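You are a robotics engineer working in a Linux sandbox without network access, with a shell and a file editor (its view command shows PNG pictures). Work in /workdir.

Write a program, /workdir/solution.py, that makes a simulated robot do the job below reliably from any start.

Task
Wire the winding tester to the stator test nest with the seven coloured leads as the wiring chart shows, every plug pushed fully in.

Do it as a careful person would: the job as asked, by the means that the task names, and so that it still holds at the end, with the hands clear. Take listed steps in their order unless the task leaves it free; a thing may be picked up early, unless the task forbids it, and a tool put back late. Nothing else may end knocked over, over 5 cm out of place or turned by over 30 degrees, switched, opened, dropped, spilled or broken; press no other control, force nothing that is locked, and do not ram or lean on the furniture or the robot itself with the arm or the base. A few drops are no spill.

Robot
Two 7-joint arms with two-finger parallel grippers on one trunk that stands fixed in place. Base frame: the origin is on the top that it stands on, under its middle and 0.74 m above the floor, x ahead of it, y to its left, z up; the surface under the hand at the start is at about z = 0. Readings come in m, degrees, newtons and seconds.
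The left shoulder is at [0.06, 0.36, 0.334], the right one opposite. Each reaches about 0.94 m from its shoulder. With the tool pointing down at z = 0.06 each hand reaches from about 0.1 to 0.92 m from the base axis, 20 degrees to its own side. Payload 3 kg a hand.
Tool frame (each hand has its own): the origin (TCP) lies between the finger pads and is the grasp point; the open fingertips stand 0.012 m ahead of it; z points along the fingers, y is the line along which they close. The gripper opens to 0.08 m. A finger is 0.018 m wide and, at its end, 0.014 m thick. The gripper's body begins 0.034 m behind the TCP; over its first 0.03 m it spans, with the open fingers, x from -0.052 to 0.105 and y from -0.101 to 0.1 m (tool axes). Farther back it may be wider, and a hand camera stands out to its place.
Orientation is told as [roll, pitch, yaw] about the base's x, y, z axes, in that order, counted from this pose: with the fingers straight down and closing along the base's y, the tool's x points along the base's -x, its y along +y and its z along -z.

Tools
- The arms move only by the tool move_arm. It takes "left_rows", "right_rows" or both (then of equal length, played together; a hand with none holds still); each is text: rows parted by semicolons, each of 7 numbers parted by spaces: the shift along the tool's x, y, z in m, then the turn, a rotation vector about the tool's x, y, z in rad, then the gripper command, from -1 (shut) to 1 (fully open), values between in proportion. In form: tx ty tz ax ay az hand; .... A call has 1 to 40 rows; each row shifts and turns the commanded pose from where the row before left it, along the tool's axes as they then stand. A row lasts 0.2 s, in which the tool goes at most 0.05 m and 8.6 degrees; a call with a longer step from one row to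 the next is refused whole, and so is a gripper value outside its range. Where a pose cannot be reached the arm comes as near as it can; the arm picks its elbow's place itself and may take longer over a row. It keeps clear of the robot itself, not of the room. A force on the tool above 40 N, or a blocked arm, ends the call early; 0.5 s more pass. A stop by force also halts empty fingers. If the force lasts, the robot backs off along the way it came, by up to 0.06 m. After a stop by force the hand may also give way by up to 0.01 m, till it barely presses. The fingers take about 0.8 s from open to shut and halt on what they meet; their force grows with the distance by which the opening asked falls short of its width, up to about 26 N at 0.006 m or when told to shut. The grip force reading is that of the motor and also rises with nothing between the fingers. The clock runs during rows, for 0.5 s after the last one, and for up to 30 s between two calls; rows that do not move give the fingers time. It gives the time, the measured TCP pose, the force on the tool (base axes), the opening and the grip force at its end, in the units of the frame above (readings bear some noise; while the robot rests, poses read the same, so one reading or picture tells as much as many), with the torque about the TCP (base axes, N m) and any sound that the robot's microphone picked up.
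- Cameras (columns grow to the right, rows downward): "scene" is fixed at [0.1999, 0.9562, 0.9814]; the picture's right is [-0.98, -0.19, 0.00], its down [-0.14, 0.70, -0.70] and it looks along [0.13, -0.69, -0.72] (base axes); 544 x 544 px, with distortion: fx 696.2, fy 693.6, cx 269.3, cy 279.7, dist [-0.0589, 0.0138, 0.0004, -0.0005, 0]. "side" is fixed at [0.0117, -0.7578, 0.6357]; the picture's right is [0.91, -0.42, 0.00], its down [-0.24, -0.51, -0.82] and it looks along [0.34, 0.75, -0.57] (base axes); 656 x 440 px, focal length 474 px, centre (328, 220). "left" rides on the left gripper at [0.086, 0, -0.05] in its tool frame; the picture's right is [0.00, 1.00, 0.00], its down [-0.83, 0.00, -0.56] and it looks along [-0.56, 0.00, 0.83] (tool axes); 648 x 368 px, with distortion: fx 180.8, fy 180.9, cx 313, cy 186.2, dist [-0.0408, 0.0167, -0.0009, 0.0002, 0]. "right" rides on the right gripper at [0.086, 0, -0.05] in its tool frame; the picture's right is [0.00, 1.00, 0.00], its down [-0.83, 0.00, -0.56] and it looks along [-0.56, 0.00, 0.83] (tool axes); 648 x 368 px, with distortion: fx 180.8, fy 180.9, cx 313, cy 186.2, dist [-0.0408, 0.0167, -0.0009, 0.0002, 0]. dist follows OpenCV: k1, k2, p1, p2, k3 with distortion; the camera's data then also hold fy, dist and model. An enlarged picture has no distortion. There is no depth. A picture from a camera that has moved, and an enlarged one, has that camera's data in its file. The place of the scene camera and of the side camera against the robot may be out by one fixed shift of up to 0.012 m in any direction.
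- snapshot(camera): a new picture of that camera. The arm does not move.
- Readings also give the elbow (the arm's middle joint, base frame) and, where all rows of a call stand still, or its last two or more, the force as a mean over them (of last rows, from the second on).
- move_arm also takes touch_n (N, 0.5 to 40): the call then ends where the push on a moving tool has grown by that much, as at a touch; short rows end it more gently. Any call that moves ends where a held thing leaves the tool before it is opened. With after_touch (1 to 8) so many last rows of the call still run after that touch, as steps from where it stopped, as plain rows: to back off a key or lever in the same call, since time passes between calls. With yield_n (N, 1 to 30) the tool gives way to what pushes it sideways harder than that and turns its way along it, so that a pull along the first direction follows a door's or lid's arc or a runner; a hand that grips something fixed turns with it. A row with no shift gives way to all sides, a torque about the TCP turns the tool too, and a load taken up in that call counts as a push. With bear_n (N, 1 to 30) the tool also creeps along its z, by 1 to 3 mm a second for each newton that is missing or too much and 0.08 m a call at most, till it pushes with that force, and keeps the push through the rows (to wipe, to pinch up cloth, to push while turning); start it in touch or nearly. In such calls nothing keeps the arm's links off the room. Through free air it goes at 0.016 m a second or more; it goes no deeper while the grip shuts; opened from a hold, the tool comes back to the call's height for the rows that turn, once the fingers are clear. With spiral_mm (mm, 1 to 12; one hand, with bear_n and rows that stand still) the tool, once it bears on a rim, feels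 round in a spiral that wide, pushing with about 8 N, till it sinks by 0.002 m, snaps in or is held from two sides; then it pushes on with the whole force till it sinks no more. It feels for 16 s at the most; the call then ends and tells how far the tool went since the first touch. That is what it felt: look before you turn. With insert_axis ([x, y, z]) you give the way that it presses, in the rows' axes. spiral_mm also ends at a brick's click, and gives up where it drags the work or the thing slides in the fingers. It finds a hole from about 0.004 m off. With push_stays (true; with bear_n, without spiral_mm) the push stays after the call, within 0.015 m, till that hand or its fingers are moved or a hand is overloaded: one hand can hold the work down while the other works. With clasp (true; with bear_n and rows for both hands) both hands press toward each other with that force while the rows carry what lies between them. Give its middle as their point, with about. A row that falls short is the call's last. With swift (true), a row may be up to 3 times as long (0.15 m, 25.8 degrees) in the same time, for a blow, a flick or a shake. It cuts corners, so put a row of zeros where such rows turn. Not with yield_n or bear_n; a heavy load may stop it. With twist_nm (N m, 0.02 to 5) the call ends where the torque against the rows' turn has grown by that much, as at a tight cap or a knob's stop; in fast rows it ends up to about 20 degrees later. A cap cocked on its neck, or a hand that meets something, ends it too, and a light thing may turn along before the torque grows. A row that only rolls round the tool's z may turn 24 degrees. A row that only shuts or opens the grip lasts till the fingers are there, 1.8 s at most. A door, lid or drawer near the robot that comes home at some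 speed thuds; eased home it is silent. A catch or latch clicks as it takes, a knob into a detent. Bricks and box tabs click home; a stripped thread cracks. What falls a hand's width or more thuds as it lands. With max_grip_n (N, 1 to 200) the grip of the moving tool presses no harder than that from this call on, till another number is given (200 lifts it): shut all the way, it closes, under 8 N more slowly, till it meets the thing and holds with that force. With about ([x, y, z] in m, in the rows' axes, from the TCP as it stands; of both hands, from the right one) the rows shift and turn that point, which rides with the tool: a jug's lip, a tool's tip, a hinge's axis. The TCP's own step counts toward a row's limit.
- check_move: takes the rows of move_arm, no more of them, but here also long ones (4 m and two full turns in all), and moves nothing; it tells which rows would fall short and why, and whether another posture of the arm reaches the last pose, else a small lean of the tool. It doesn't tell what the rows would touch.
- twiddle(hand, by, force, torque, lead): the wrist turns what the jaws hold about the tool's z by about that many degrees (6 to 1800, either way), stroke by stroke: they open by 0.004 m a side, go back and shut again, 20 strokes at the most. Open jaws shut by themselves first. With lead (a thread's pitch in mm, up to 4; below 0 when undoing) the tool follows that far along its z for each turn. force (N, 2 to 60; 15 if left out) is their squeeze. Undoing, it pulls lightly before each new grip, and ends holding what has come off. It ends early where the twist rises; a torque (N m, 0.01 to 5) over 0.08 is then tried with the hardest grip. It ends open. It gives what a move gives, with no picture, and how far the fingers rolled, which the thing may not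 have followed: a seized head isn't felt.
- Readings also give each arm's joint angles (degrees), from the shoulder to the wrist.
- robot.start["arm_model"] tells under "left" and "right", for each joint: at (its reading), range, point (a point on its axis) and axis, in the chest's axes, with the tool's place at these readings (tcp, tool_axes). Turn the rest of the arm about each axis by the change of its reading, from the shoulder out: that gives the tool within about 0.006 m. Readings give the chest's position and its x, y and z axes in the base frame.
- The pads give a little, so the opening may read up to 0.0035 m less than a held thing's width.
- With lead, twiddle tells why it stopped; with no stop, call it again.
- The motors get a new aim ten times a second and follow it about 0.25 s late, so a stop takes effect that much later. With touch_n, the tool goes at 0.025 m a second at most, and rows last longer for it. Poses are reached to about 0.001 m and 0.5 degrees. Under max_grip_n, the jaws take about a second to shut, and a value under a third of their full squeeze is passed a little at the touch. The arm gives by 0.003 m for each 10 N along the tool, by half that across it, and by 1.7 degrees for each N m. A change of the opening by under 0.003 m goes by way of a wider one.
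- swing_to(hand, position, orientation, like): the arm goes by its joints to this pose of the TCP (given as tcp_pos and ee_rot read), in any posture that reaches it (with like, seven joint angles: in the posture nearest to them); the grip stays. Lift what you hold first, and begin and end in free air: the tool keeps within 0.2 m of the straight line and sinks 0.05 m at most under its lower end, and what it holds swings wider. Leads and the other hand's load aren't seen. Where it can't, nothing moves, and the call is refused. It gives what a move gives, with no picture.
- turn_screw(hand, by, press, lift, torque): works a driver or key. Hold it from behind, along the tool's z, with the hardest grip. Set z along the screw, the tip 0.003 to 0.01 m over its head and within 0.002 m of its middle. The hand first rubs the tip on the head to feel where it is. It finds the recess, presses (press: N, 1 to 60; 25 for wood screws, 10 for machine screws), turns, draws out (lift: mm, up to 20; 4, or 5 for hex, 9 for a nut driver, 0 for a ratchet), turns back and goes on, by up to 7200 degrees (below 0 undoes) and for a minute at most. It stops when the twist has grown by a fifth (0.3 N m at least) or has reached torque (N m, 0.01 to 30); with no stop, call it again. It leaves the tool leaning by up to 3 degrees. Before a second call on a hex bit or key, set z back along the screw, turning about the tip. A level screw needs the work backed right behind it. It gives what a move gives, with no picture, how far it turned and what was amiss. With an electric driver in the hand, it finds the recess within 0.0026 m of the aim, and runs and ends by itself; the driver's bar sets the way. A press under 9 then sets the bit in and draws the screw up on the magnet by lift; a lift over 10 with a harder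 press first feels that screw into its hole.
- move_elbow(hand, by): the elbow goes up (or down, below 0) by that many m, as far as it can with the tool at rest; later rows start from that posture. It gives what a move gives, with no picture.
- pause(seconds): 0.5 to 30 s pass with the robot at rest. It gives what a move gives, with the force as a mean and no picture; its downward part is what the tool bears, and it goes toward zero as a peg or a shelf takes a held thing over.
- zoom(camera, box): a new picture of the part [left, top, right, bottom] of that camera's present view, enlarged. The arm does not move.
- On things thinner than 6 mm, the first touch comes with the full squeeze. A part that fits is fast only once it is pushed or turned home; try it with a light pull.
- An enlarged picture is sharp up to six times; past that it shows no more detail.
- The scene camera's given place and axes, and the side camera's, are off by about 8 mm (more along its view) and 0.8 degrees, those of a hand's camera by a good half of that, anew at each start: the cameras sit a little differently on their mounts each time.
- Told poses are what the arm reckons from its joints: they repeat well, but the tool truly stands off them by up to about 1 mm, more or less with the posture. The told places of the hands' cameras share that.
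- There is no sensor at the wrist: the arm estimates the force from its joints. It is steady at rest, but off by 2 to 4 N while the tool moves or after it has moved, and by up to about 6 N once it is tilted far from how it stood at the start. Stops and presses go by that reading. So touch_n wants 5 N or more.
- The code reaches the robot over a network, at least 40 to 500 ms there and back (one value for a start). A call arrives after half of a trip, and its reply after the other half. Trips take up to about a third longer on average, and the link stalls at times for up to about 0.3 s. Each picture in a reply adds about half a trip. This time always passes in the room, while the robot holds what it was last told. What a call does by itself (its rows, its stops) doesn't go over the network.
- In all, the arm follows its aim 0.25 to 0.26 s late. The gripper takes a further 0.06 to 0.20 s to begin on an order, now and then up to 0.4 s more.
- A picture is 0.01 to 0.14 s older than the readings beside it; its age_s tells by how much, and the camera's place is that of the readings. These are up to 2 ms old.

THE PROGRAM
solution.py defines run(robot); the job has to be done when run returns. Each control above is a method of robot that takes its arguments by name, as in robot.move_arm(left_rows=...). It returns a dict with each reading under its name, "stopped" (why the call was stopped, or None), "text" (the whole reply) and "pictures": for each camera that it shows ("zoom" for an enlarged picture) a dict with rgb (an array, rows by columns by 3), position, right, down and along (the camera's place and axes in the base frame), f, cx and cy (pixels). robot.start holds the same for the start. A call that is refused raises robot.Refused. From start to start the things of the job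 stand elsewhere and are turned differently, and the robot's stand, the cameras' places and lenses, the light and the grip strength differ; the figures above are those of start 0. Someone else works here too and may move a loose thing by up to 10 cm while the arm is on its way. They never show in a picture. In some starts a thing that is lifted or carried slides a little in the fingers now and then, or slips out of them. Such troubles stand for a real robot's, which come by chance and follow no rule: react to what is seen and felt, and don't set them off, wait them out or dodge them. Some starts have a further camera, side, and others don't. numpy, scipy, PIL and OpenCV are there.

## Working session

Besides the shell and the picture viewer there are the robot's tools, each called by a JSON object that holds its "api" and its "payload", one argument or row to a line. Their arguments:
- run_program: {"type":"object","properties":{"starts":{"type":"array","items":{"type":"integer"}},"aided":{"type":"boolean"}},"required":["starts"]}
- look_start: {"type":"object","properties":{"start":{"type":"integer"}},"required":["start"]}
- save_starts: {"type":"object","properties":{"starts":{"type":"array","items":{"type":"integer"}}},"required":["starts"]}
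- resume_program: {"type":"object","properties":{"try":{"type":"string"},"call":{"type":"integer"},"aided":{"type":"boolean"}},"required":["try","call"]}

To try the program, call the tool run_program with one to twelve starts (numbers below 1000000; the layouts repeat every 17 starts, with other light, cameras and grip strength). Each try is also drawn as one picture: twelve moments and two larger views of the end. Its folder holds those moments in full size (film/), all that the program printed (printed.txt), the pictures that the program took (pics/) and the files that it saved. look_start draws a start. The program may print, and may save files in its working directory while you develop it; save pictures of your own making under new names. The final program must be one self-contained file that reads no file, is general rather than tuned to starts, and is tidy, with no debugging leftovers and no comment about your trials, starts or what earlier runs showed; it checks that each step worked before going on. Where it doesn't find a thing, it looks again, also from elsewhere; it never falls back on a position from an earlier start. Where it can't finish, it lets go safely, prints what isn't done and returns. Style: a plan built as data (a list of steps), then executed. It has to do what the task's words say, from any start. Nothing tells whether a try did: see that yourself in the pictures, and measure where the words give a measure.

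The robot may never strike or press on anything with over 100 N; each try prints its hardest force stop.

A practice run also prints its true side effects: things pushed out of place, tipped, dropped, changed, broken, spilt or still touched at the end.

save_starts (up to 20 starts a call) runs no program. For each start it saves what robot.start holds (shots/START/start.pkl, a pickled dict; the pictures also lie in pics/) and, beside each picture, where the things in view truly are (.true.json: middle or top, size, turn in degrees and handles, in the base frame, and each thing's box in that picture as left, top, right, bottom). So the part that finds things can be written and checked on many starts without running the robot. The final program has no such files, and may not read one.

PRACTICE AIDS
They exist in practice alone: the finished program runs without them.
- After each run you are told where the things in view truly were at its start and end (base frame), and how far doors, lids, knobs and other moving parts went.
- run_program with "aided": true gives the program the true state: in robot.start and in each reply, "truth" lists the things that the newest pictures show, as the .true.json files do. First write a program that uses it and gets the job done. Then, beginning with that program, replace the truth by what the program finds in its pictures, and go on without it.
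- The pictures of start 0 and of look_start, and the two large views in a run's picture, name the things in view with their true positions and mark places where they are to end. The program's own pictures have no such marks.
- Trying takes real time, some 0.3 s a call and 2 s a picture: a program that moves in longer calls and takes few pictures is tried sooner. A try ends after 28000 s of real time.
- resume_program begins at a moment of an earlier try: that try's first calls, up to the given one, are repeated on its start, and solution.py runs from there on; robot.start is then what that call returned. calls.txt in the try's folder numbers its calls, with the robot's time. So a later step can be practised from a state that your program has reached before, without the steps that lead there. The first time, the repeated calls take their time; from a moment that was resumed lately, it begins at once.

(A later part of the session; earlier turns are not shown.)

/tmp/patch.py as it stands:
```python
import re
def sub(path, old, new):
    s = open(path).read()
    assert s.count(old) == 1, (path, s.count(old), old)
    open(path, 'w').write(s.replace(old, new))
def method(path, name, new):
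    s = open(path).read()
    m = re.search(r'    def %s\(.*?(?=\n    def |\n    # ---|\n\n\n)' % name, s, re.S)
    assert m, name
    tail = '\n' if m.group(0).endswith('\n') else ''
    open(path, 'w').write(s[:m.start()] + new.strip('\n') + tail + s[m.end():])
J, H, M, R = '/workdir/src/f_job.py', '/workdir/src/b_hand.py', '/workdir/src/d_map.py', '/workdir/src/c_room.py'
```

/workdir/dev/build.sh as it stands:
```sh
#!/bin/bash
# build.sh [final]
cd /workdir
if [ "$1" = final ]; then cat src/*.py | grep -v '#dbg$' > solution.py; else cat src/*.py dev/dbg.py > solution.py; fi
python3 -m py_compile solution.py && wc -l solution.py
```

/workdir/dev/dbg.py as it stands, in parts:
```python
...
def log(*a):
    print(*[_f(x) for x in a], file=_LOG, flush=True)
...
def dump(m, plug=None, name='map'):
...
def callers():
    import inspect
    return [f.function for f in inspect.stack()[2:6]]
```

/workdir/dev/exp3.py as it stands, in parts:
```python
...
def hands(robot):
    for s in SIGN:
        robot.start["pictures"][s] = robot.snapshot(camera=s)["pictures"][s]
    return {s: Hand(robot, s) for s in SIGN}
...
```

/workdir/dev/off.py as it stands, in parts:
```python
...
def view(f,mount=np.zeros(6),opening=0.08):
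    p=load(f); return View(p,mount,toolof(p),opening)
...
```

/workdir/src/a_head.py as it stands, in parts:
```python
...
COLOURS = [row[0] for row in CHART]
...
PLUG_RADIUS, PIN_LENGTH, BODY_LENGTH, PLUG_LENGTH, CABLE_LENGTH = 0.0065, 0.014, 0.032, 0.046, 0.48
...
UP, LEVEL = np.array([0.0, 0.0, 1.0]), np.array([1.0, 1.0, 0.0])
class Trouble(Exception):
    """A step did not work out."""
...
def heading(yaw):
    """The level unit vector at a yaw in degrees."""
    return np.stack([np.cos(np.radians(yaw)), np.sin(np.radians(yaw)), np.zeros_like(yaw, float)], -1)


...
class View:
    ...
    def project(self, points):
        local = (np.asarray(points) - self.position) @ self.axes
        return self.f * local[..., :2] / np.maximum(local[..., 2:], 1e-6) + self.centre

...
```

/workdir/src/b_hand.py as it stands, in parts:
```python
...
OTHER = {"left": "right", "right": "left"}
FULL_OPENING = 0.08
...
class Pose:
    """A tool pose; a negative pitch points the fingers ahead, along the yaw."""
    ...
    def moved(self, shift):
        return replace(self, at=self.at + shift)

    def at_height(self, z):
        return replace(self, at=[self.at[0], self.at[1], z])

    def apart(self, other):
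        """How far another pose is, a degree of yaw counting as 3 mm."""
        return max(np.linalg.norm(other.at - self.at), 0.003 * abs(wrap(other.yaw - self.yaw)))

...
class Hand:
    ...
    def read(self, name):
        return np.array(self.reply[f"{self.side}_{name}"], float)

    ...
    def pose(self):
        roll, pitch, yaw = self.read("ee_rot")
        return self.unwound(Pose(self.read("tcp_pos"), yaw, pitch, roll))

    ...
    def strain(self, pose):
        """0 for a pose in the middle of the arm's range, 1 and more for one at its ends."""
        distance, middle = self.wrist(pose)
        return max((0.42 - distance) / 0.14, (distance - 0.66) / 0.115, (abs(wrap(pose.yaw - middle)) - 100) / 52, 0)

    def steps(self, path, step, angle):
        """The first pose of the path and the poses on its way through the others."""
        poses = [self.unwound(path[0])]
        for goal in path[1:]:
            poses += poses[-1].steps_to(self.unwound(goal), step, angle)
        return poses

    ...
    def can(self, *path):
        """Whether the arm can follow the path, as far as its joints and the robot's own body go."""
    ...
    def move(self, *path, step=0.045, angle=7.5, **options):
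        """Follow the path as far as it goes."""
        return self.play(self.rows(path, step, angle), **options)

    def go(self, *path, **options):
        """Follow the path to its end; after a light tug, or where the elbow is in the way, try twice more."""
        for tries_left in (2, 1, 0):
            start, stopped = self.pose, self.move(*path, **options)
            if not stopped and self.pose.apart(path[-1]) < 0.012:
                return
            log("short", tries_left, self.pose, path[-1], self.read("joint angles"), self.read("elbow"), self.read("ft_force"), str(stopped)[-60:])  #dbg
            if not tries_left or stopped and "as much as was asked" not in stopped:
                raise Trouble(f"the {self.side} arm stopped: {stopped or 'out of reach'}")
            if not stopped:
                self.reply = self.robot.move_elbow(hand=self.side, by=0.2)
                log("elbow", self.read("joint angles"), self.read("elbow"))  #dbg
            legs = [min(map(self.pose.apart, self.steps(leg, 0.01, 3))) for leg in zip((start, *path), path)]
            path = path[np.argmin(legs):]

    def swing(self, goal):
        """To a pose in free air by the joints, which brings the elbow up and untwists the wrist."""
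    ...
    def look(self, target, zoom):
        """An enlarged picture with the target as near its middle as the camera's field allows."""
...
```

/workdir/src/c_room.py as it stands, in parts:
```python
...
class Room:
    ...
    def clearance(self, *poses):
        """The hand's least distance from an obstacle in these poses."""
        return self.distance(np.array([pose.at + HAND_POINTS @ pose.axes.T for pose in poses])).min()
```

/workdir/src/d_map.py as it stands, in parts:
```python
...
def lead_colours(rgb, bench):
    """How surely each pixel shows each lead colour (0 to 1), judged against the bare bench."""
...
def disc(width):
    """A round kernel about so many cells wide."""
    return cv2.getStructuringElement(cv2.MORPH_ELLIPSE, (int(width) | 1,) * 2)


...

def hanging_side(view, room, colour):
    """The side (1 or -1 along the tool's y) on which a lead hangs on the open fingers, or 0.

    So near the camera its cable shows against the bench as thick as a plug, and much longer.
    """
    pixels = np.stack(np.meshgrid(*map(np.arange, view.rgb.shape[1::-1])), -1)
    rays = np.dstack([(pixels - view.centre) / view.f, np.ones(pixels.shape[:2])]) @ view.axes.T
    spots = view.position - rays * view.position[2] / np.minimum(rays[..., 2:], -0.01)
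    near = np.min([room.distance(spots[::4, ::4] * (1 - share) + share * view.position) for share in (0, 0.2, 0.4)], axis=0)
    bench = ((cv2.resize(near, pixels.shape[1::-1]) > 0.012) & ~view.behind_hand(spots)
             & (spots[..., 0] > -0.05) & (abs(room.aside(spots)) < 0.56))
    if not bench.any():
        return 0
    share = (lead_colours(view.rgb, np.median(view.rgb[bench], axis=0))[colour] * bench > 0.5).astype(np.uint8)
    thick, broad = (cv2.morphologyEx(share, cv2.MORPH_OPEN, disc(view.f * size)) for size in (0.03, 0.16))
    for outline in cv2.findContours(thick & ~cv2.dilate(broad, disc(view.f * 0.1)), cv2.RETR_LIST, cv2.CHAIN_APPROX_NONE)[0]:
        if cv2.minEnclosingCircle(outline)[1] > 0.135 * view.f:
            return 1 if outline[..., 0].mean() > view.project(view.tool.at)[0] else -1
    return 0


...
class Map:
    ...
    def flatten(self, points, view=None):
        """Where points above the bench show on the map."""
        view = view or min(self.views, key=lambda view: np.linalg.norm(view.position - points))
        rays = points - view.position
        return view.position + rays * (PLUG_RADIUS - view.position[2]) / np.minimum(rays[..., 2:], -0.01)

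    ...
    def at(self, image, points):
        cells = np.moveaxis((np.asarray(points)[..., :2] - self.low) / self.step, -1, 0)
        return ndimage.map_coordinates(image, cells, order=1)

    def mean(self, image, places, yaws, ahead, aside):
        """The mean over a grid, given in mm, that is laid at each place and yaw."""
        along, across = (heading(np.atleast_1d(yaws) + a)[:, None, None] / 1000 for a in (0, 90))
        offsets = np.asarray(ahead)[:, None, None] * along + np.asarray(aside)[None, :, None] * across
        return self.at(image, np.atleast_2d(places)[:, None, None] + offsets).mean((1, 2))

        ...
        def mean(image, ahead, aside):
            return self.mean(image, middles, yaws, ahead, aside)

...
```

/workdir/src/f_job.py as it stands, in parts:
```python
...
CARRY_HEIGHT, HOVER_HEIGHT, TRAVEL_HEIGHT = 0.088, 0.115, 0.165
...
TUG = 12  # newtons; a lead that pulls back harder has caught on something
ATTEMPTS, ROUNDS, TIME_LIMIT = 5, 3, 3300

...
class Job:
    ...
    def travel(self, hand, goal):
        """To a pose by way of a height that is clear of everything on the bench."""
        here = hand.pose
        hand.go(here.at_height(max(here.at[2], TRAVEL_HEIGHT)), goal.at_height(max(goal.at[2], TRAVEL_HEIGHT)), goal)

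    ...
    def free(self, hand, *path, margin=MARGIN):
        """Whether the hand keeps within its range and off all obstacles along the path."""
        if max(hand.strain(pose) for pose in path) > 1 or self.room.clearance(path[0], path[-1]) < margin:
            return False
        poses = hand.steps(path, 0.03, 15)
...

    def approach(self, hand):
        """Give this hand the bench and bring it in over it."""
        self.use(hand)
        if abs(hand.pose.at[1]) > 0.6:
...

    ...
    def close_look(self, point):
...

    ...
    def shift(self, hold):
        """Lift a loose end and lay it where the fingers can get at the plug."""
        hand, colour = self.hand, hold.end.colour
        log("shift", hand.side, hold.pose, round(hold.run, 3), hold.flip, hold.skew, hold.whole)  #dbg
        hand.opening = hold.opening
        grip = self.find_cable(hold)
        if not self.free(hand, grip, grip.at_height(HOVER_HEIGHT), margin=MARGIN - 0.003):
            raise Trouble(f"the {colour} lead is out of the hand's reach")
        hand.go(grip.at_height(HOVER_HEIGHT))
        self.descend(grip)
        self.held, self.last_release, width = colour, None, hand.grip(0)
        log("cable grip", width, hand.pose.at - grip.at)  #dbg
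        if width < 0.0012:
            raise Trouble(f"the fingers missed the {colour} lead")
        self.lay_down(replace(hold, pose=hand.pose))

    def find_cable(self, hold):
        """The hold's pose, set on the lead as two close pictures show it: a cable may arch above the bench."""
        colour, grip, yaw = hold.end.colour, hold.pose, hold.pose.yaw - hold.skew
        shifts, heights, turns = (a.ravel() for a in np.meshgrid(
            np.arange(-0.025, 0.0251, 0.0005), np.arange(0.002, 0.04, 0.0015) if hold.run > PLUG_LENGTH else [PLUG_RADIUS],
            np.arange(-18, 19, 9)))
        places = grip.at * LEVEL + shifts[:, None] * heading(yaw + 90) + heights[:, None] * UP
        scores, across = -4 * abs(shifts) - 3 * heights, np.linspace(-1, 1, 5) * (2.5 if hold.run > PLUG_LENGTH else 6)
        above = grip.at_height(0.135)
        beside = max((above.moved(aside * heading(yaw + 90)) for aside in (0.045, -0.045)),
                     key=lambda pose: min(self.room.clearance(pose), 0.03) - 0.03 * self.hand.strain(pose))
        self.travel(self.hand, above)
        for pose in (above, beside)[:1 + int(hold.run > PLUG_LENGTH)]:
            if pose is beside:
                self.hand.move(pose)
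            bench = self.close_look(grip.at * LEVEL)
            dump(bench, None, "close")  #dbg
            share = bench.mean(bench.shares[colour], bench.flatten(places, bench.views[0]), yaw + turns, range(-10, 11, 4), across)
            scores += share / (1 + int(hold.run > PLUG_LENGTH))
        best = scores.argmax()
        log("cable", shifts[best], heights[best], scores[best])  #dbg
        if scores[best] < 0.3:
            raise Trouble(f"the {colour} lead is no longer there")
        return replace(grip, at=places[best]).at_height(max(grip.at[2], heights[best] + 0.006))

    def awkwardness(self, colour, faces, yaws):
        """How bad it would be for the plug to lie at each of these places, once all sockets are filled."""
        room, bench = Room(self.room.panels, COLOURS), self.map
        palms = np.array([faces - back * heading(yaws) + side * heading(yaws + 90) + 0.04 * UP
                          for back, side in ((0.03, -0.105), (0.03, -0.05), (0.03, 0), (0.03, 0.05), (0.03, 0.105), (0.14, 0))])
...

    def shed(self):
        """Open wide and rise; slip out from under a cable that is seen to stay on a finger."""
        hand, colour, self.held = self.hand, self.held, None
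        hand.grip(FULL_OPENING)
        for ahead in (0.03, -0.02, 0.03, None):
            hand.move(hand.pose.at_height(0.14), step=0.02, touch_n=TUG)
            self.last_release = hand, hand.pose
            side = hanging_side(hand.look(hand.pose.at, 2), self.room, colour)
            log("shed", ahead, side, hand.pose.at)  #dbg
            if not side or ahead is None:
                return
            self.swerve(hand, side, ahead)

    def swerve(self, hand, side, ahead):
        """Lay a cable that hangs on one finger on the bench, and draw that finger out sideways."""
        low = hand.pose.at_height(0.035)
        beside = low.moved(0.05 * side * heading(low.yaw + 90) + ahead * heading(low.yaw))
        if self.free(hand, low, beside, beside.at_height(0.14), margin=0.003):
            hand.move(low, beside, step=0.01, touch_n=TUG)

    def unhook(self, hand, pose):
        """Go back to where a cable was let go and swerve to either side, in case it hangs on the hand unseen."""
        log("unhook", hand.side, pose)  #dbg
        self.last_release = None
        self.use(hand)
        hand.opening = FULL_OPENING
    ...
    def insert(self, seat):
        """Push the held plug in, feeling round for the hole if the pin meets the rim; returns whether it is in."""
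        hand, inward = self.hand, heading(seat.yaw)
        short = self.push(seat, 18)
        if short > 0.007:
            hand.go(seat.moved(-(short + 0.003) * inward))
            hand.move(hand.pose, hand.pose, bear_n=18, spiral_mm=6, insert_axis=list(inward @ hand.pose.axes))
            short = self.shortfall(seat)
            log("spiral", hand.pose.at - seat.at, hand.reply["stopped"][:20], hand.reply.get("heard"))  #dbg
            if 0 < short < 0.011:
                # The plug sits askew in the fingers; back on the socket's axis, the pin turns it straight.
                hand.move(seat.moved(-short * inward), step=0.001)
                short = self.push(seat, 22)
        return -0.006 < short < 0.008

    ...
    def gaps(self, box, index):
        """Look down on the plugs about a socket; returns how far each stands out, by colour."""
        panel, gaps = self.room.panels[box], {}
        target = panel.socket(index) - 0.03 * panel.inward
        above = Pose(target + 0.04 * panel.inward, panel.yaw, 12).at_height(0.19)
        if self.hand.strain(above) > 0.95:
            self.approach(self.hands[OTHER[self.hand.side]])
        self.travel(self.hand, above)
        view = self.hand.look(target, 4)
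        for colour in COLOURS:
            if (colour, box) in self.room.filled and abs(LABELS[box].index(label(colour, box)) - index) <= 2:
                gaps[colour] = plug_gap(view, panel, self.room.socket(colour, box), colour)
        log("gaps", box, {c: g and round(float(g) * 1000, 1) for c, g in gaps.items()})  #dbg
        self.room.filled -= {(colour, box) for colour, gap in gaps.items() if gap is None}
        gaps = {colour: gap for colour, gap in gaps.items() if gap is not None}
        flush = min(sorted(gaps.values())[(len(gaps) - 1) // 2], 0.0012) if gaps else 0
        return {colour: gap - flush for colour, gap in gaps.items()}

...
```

View /workdir/pics/m.png

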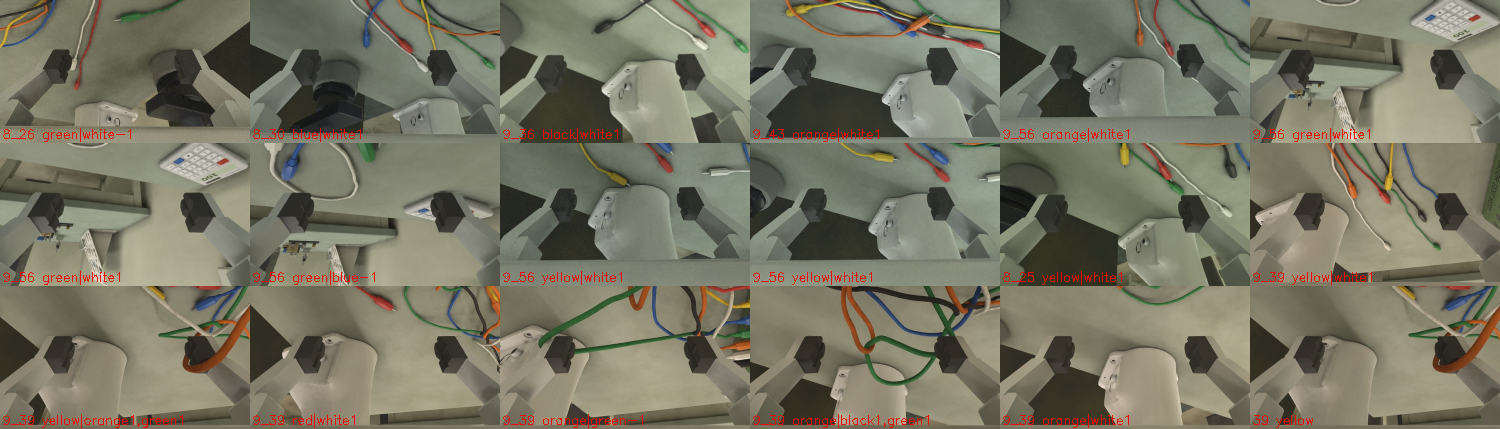

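```bash
cd /workdir; cat > /tmp/p20.py <<'EOF'
import sys; sys.path.insert(0,'/tmp')
from patch import *
sub(M,'''def hanging_side(view, room, colour):
    """The side (1 or -1 along the tool's y) on which a lead hangs on the open fingers, or 0.''','''def hanging_side(view, room, colours):
    """The side (1 or -1 along the tool's y) on which one of these leads hangs on the open fingers, or 0.''')
sub(M,'''    share = (lead_colours(view.rgb, np.median(view.rgb[bench], axis=0))[colour] * bench > 0.5).astype(np.uint8)
    thick, broad = (cv2.morphologyEx(share, cv2.MORPH_OPEN, disc(view.f * size)) for size in (0.03, 0.16))
    for outline in cv2.findContours(thick & ~cv2.dilate(broad, disc(view.f * 0.1)), cv2.RETR_LIST, cv2.CHAIN_APPROX_NONE)[0]:
        if cv2.minEnclosingCircle(outline)[1] > 0.135 * view.f:
            return 1 if outline[..., 0].mean() > view.project(view.tool.at)[0] else -1
    return 0
''','''    shares = lead_colours(view.rgb, np.median(view.rgb[bench], axis=0))
    for colour in colours:
        own = (shares[colour] * bench > 0.5).astype(np.uint8)
        thick, broad = (cv2.morphologyEx(own, cv2.MORPH_OPEN, disc(view.f * size)) for size in (0.03, 0.16))
        cable = thick & ~cv2.dilate(broad, disc(view.f * 0.1))
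        for outline in cv2.findContours(cable, cv2.RETR_LIST, cv2.CHAIN_APPROX_NONE)[0]:
            if cv2.minEnclosingCircle(outline)[1] > 0.135 * view.f:
                return 1 if outline[..., 0].mean() > view.project(view.tool.at)[0] else -1
    return 0
''')
method(H,'go','''
    def go(self, *path, **options):
        """Follow the path to its end; after a light tug, try twice more from where the tool stopped."""
        for _ in range(3):
            start, stopped = self.pose, self.move(*path, **options)
            if not stopped and self.pose.apart(path[-1]) < 0.012:
                return
            log("short", callers(), self.pose, path[-1], self.read("joint angles"), self.read("ft_force"), str(stopped)[:90])  #dbg
            if "as much as was asked" not in str(stopped):
                break
            legs = [min(map(self.pose.apart, self.steps(leg, 0.01, 3))) for leg in zip((start, *path), path)]
            path = path[np.argmin(legs):]
        raise Trouble(f"the {self.side} arm stopped: {stopped or 'out of reach'}")
''')
sub(J,'ATTEMPTS, ROUNDS, TIME_LIMIT = 5, 3, 3300','ATTEMPTS, ROUNDS, TIME_LIMIT = 5, 4, 5000')
method(J,'rise','''
    def rise(self, hand, **guard):
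        """Up into free air, and ahead of the shoulders; returns why the arm stopped early, or None."""
        x, y, z = hand.pose.at
        if z > 0.27:
            return None
        return hand.move(hand.pose.at_height(max(z, TRAVEL_HEIGHT)), replace(hand.pose, at=[max(x, 0.28), y, 0.29]), **guard)
''')
method(J,'find_cable','''
    def find_cable(self, hold):
        """The hold's pose, set on the lead as close pictures show it: two for a cable, which may arch above the bench."""
        hand, colour, grip = self.hand, hold.end.colour, hold.pose
        yaw, on_cable = grip.yaw - hold.skew, hold.run > PLUG_LENGTH
        levels, half_width = (np.arange(0.002, 0.04, 0.0015), 2.5) if on_cable else ([PLUG_RADIUS], 6)
        shifts, heights, turns = (a.ravel() for a in np.meshgrid(np.arange(-0.025, 0.0251, 0.0005), levels, range(-18, 19, 9)))
        places = grip.at * LEVEL + shifts[:, None] * heading(yaw + 90) + heights[:, None] * UP

        def likeness():
            bench = self.close_look(grip.at * LEVEL)
            dump(bench, None, "close")  #dbg
            return bench.mean(bench.shares[colour], bench.flatten(places, bench.views[0]), yaw + turns,
                              range(-10, 11, 4), np.linspace(-half_width, half_width, 5))

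        above = grip.at_height(0.135)
        self.travel(hand, above)
        scores = likeness()
        if on_cable:
            hand.move(max((above.moved(aside * heading(yaw + 90)) for aside in (0.045, -0.045)),
                          key=lambda pose: min(self.room.clearance(pose), 0.03) - 0.03 * hand.strain(pose)))
            scores = (scores + likeness()) / 2
        scores = scores - 4 * abs(shifts) - 3 * heights
        best = scores.argmax()
        log("cable", shifts[best], heights[best], scores[best])  #dbg
        if scores[best] < 0.3:
            raise Trouble(f"the {colour} lead is no longer there")
        return replace(grip, at=places[best]).at_height(max(grip.at[2], heights[best] + 0.006))
''')
method(J,'shed','''
    def shed(self):
        """Open wide and rise; slip out from under a cable that is seen or felt to stay on a finger."""
        # The robot's own white parts can pass for the white lead.
        hand, colours = self.hand, [self.held, *(colour for colour in COLOURS if colour not in (self.held, "white"))]
        self.held = None
        hand.grip(FULL_OPENING)
        above = hand.pose.at_height(0.14)
        for ahead, guess in ((0.03, 1), (-0.02, -1), (0.03, -1), (-0.02, 1)):
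            hand.move(hand.pose.at_height(0.14), step=0.02, touch_n=TUG)
            self.last_release = hand, above
            side = hanging_side(hand.look(hand.pose.at, 2), self.room, colours)
            log("shed", ahead, side, hand.pose.at)  #dbg
            if not side and not (self.room.filled and self.rise(hand, touch_n=TUG)):
                return
            if not side: log("FELT", hand.pose, hand.read("ft_force"), hand.reply["stopped"])  #dbg
            self.swerve(hand, side or guess, ahead)
''')
method(J,'swerve','''
    def swerve(self, hand, side, ahead):
        """Lay a cable that hangs on one finger on the bench, and draw that finger out sideways."""
        for back in (0, 0.04, -0.04, 0.08, -0.08):
            above = hand.pose.at_height(0.14).moved(-back * self.room.front.inward)
            low = above.at_height(0.035)
            beside = low.moved(0.05 * side * heading(low.yaw + 90) + ahead * heading(low.yaw))
            if self.free(hand, above, low, beside, beside.at_height(0.14), margin=0.003):
                hand.move(above, low, beside, beside.at_height(0.14), step=0.01, touch_n=TUG)
                log("swerve", back, hand.pose, hand.reply["stopped"])  #dbg
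                return
''')
sub(J,'''            self.approach(self.hands[OTHER[self.hand.side]])
        self.travel(self.hand, above)
''','''            self.approach(self.hands[OTHER[self.hand.side]])
        if not self.hand.can(self.hand.pose, above):
            self.rise(self.hand)
            self.hand.swing(Pose(above.at - 0.12 * panel.inward, panel.yaw).at_height(0.31))
        self.travel(self.hand, above)
''')
sub(J,'hand.reply["stopped"][:20]','str(hand.reply["stopped"])[:20]')
EOF
python3 /tmp/p20.py && dev/build.sh; grep -n "def shed" -A42 src/f_job.py; cat dev/fake2.py | head -60
```

```text
1504 solution.py
427:    def shed(self):
428-        """Open wide and rise; slip out from under a cable that is seen or felt to stay on a finger."""
429-        # The robot's own white parts can pass for the white lead.
430-        hand, colours = self.hand, [self.held, *(colour for colour in COLOURS if colour not in (self.held, "white"))]
431-        self.held = None
432-        hand.grip(FULL_OPENING)
433-        above = hand.pose.at_height(0.14)
434-        for ahead, guess in ((0.03, 1), (-0.02, -1), (0.03, -1), (-0.02, 1)):
435-            hand.move(hand.pose.at_height(0.14), step=0.02, touch_n=TUG)
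436-            self.last_release = hand, above
437-            side = hanging_side(hand.look(hand.pose.at, 2), self.room, colours)
438-            log("shed", ahead, side, hand.pose.at)  #dbg
439-            if not side and not (self.room.filled and self.rise(hand, touch_n=TUG)):
440-                return
441-            if not side: log("FELT", hand.pose, hand.read("ft_force"), hand.reply["stopped"])  #dbg
442-            self.swerve(hand, side or guess, ahead)
443-
444-    def swerve(self, hand, side, ahead):
445-        """Lay a cable that hangs on one finger on the bench, and draw that finger out sideways."""
446-        for back in (0, 0.04, -0.04, 0.08, -0.08):
447-            above = hand.pose.at_height(0.14).moved(-back * self.room.front.inward)
448-            low = above.at_height(0.035)
449-            beside = low.moved(0.05 * side * heading(low.yaw + 90) + ahead * heading(low.yaw))
450-            if self.free(hand, above, low, beside, beside.at_height(0.14), margin=0.003):
451-                hand.move(above, low, beside, beside.at_height(0.14), step=0.01, touch_n=TUG)
452-                log("swerve", back, hand.pose, hand.reply["stopped"])  #dbg
453-                return
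454-
455-    def unhook(self, hand, pose):
456-        """Go back to where a cable was let go and swerve to either side, in case it hangs on the hand unseen."""
457-        log("unhook", hand.side, pose)  #dbg
458-        self.last_release = None
459-        self.use(hand)
460-        hand.opening = FULL_OPENING
461-        for side in (1, -1):
462-            self.travel(hand, pose)
463-            self.swerve(hand, side, 0.03)
464-
465-    # ------------------------------------------------------------ plugging in
466-
467-    def connect(self, colour):
468-        """Plug in both ends of a lead, first shifting an end whose plug the fingers cannot get at."""
469-        for count in range(7):
import sys,ast; sys.path.insert(0,'/workdir/dev')
from fake import *
def job_at(run,start,mapname,filled):
    room,mounts=runinfo.info(run,globals())
    fs=runinfo.zooms(run); ls=[ast.literal_eval(l) for l in open(f'/workdir/runs/{run}/looks.txt')]
    ov=[(f,l) for f,l in zip(fs,ls) if l[0]=='overlook'][2:]
    k=0
    for l in open(f'/workdir/runs/{run}/log.txt'):
        if l.startswith('swung'): k+=1
        if mapname in l: break
    views=[view(f,mounts[l[1]],l[6]) for f,l in ov[k-4:k-2]]
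    room.filled=set(filled)
    j=Job(R(start)); j.room=room; j.map=Map(views,room,room.place(-0.17,0),np.array([0.27,0.6]),0.001); j.map.shown=[]
    j.survey=lambda:None
    def approach(h): j.hand=h
    j.approach=approach
    for h in j.hands.values(): h.can=lambda *p:True; h.go=lambda *p,**k:None; h.grip=lambda o:0
    j.shed=lambda:None
    return j
def step(j,colour):
    t=time.time(); ends=j.loose_ends(colour); log('==',colour,[e.plug for e in ends],[[h.side for h in j.hands_for(e)] for e in ends])
    ends=[e for e in ends if len(j.hands_for(e))==1] or ends
    if e:=j.choose_plug(ends): log('  take',j.hand.side,e.plug,j.box_for(e),j.route(j.hand,plug_grip(e.plug.face,e.plug.yaw),e)[1:3])
    elif hold:=j.choose_hold(ends):
        log('  hold',j.hand.side,hold.pose,hold.run,hold.flip,hold.skew); put(j.hand,hold.pose); j.held=colour; j.lay_down(hold)
    else: log('  nothing')
    print('  t %.1f'%(time.time()-t))
both=lambda *cs:[(c,b) for c in cs for b in LABELS]
if __name__=='__main__':
    off.log=lambda *a: None if a[0]=='lies' else log(*a)
    step(job_at('011_start13',13,'map_028',both('black','orange')),'blue')
    step(job_at('011_start11',11,'map_076',both(*[c for c in COLOURS if c!='white'])+[('white','tester')]),'white')
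    step(job_at('011_start5',5,'map_757',both('red','yellow','blue','green')+[(c,'tester') for c in ('white','black','orange')]),'black')
    step(job_at('011_start10',10,'map_045',both('black','blue')+[('orange','nest')]),'orange')
    j=job_at('011_start5',5,'map_001',[]); j.find_leads(); left=list(COLOURS)
    while True:
        t=time.time(); hold=j.next_to_spread(left)
        if not hold: break
        left.remove(hold.end.colour); log('  hold',j.hand.side,hold.pose,hold.run,hold.flip,hold.skew,hold.whole); put(j.hand,hold.pose); j.held=hold.end.colour; j.lay_down(hold); print('  t %.1f'%(time.time()-t))
```

```bash
cd /workdir; sed -i '/chart_picture(job)  #dbg/d' src/f_job.py; dev/build.sh; cat > /tmp/names.py <<'EOF'
import ast,sys,builtins,collections
src=open('/workdir/solution.py').read(); t=ast.parse(src)
import symtable
top=symtable.symtable(src,'s','exec'); g={s.get_name() for s in top.get_symbols() if s.is_assigned() or s.is_imported() or s.is_namespace()}
def walk(tb):
    for s in tb.get_symbols():
        if s.is_global() and s.is_referenced() and s.get_name() not in g and not hasattr(builtins,s.get_name()): print('undefined',s.get_name(),tb.get_name())
        if tb.get_type()=='function' and s.is_local() and not s.is_referenced() and s.get_name() not in ('_','.0','self') and not any(s.get_name() in [x.get_name() for x in c.get_symbols()] or any(s.get_name() in [x.get_name() for x in d.get_symbols()] for d in c.get_children()) for c in tb.get_children()): print('unused local',s.get_name(),tb.get_name())
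    for c in tb.get_children(): walk(c)
walk(top)
used=collections.Counter([n.id for n in ast.walk(t) if isinstance(n,ast.Name) and isinstance(n.ctx,ast.Load)]+[n.attr for n in ast.walk(t) if isinstance(n,ast.Attribute) and isinstance(n.ctx,ast.Load)])
for n in g|{n.name for n in ast.walk(t) if isinstance(n,ast.FunctionDef)}|{n.attr for n in ast.walk(t) if isinstance(n,ast.Attribute) and isinstance(n.ctx,ast.Store)}:
    if not used[n] and not n.startswith('__'): print('unused',n)
print('longest line',max(map(len,src.splitlines())))
EOF
dev/build.sh final; python3 /tmp/names.py; dev/build.sh
```

```text
1503 solution.py
1415 solution.py
unused local logs find_rows
unused local collar find_rows
unused local yaw find_rows
unused local grip rows
unused local spacing box_points
unused local colour open_boxes
unused local length plugs
unused local hue lead_colours
unused local model plug_gap
unused local image slopes
unused local colour bulky
unused local robot __init__
unused local aside view_sockets
unused local sights calibrate
unused local later next_to_spread
unused local face at_ease
unused local yaw at_ease
unused local end hands_for
unused local flush gaps
longest line 132
1503 solution.py
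```

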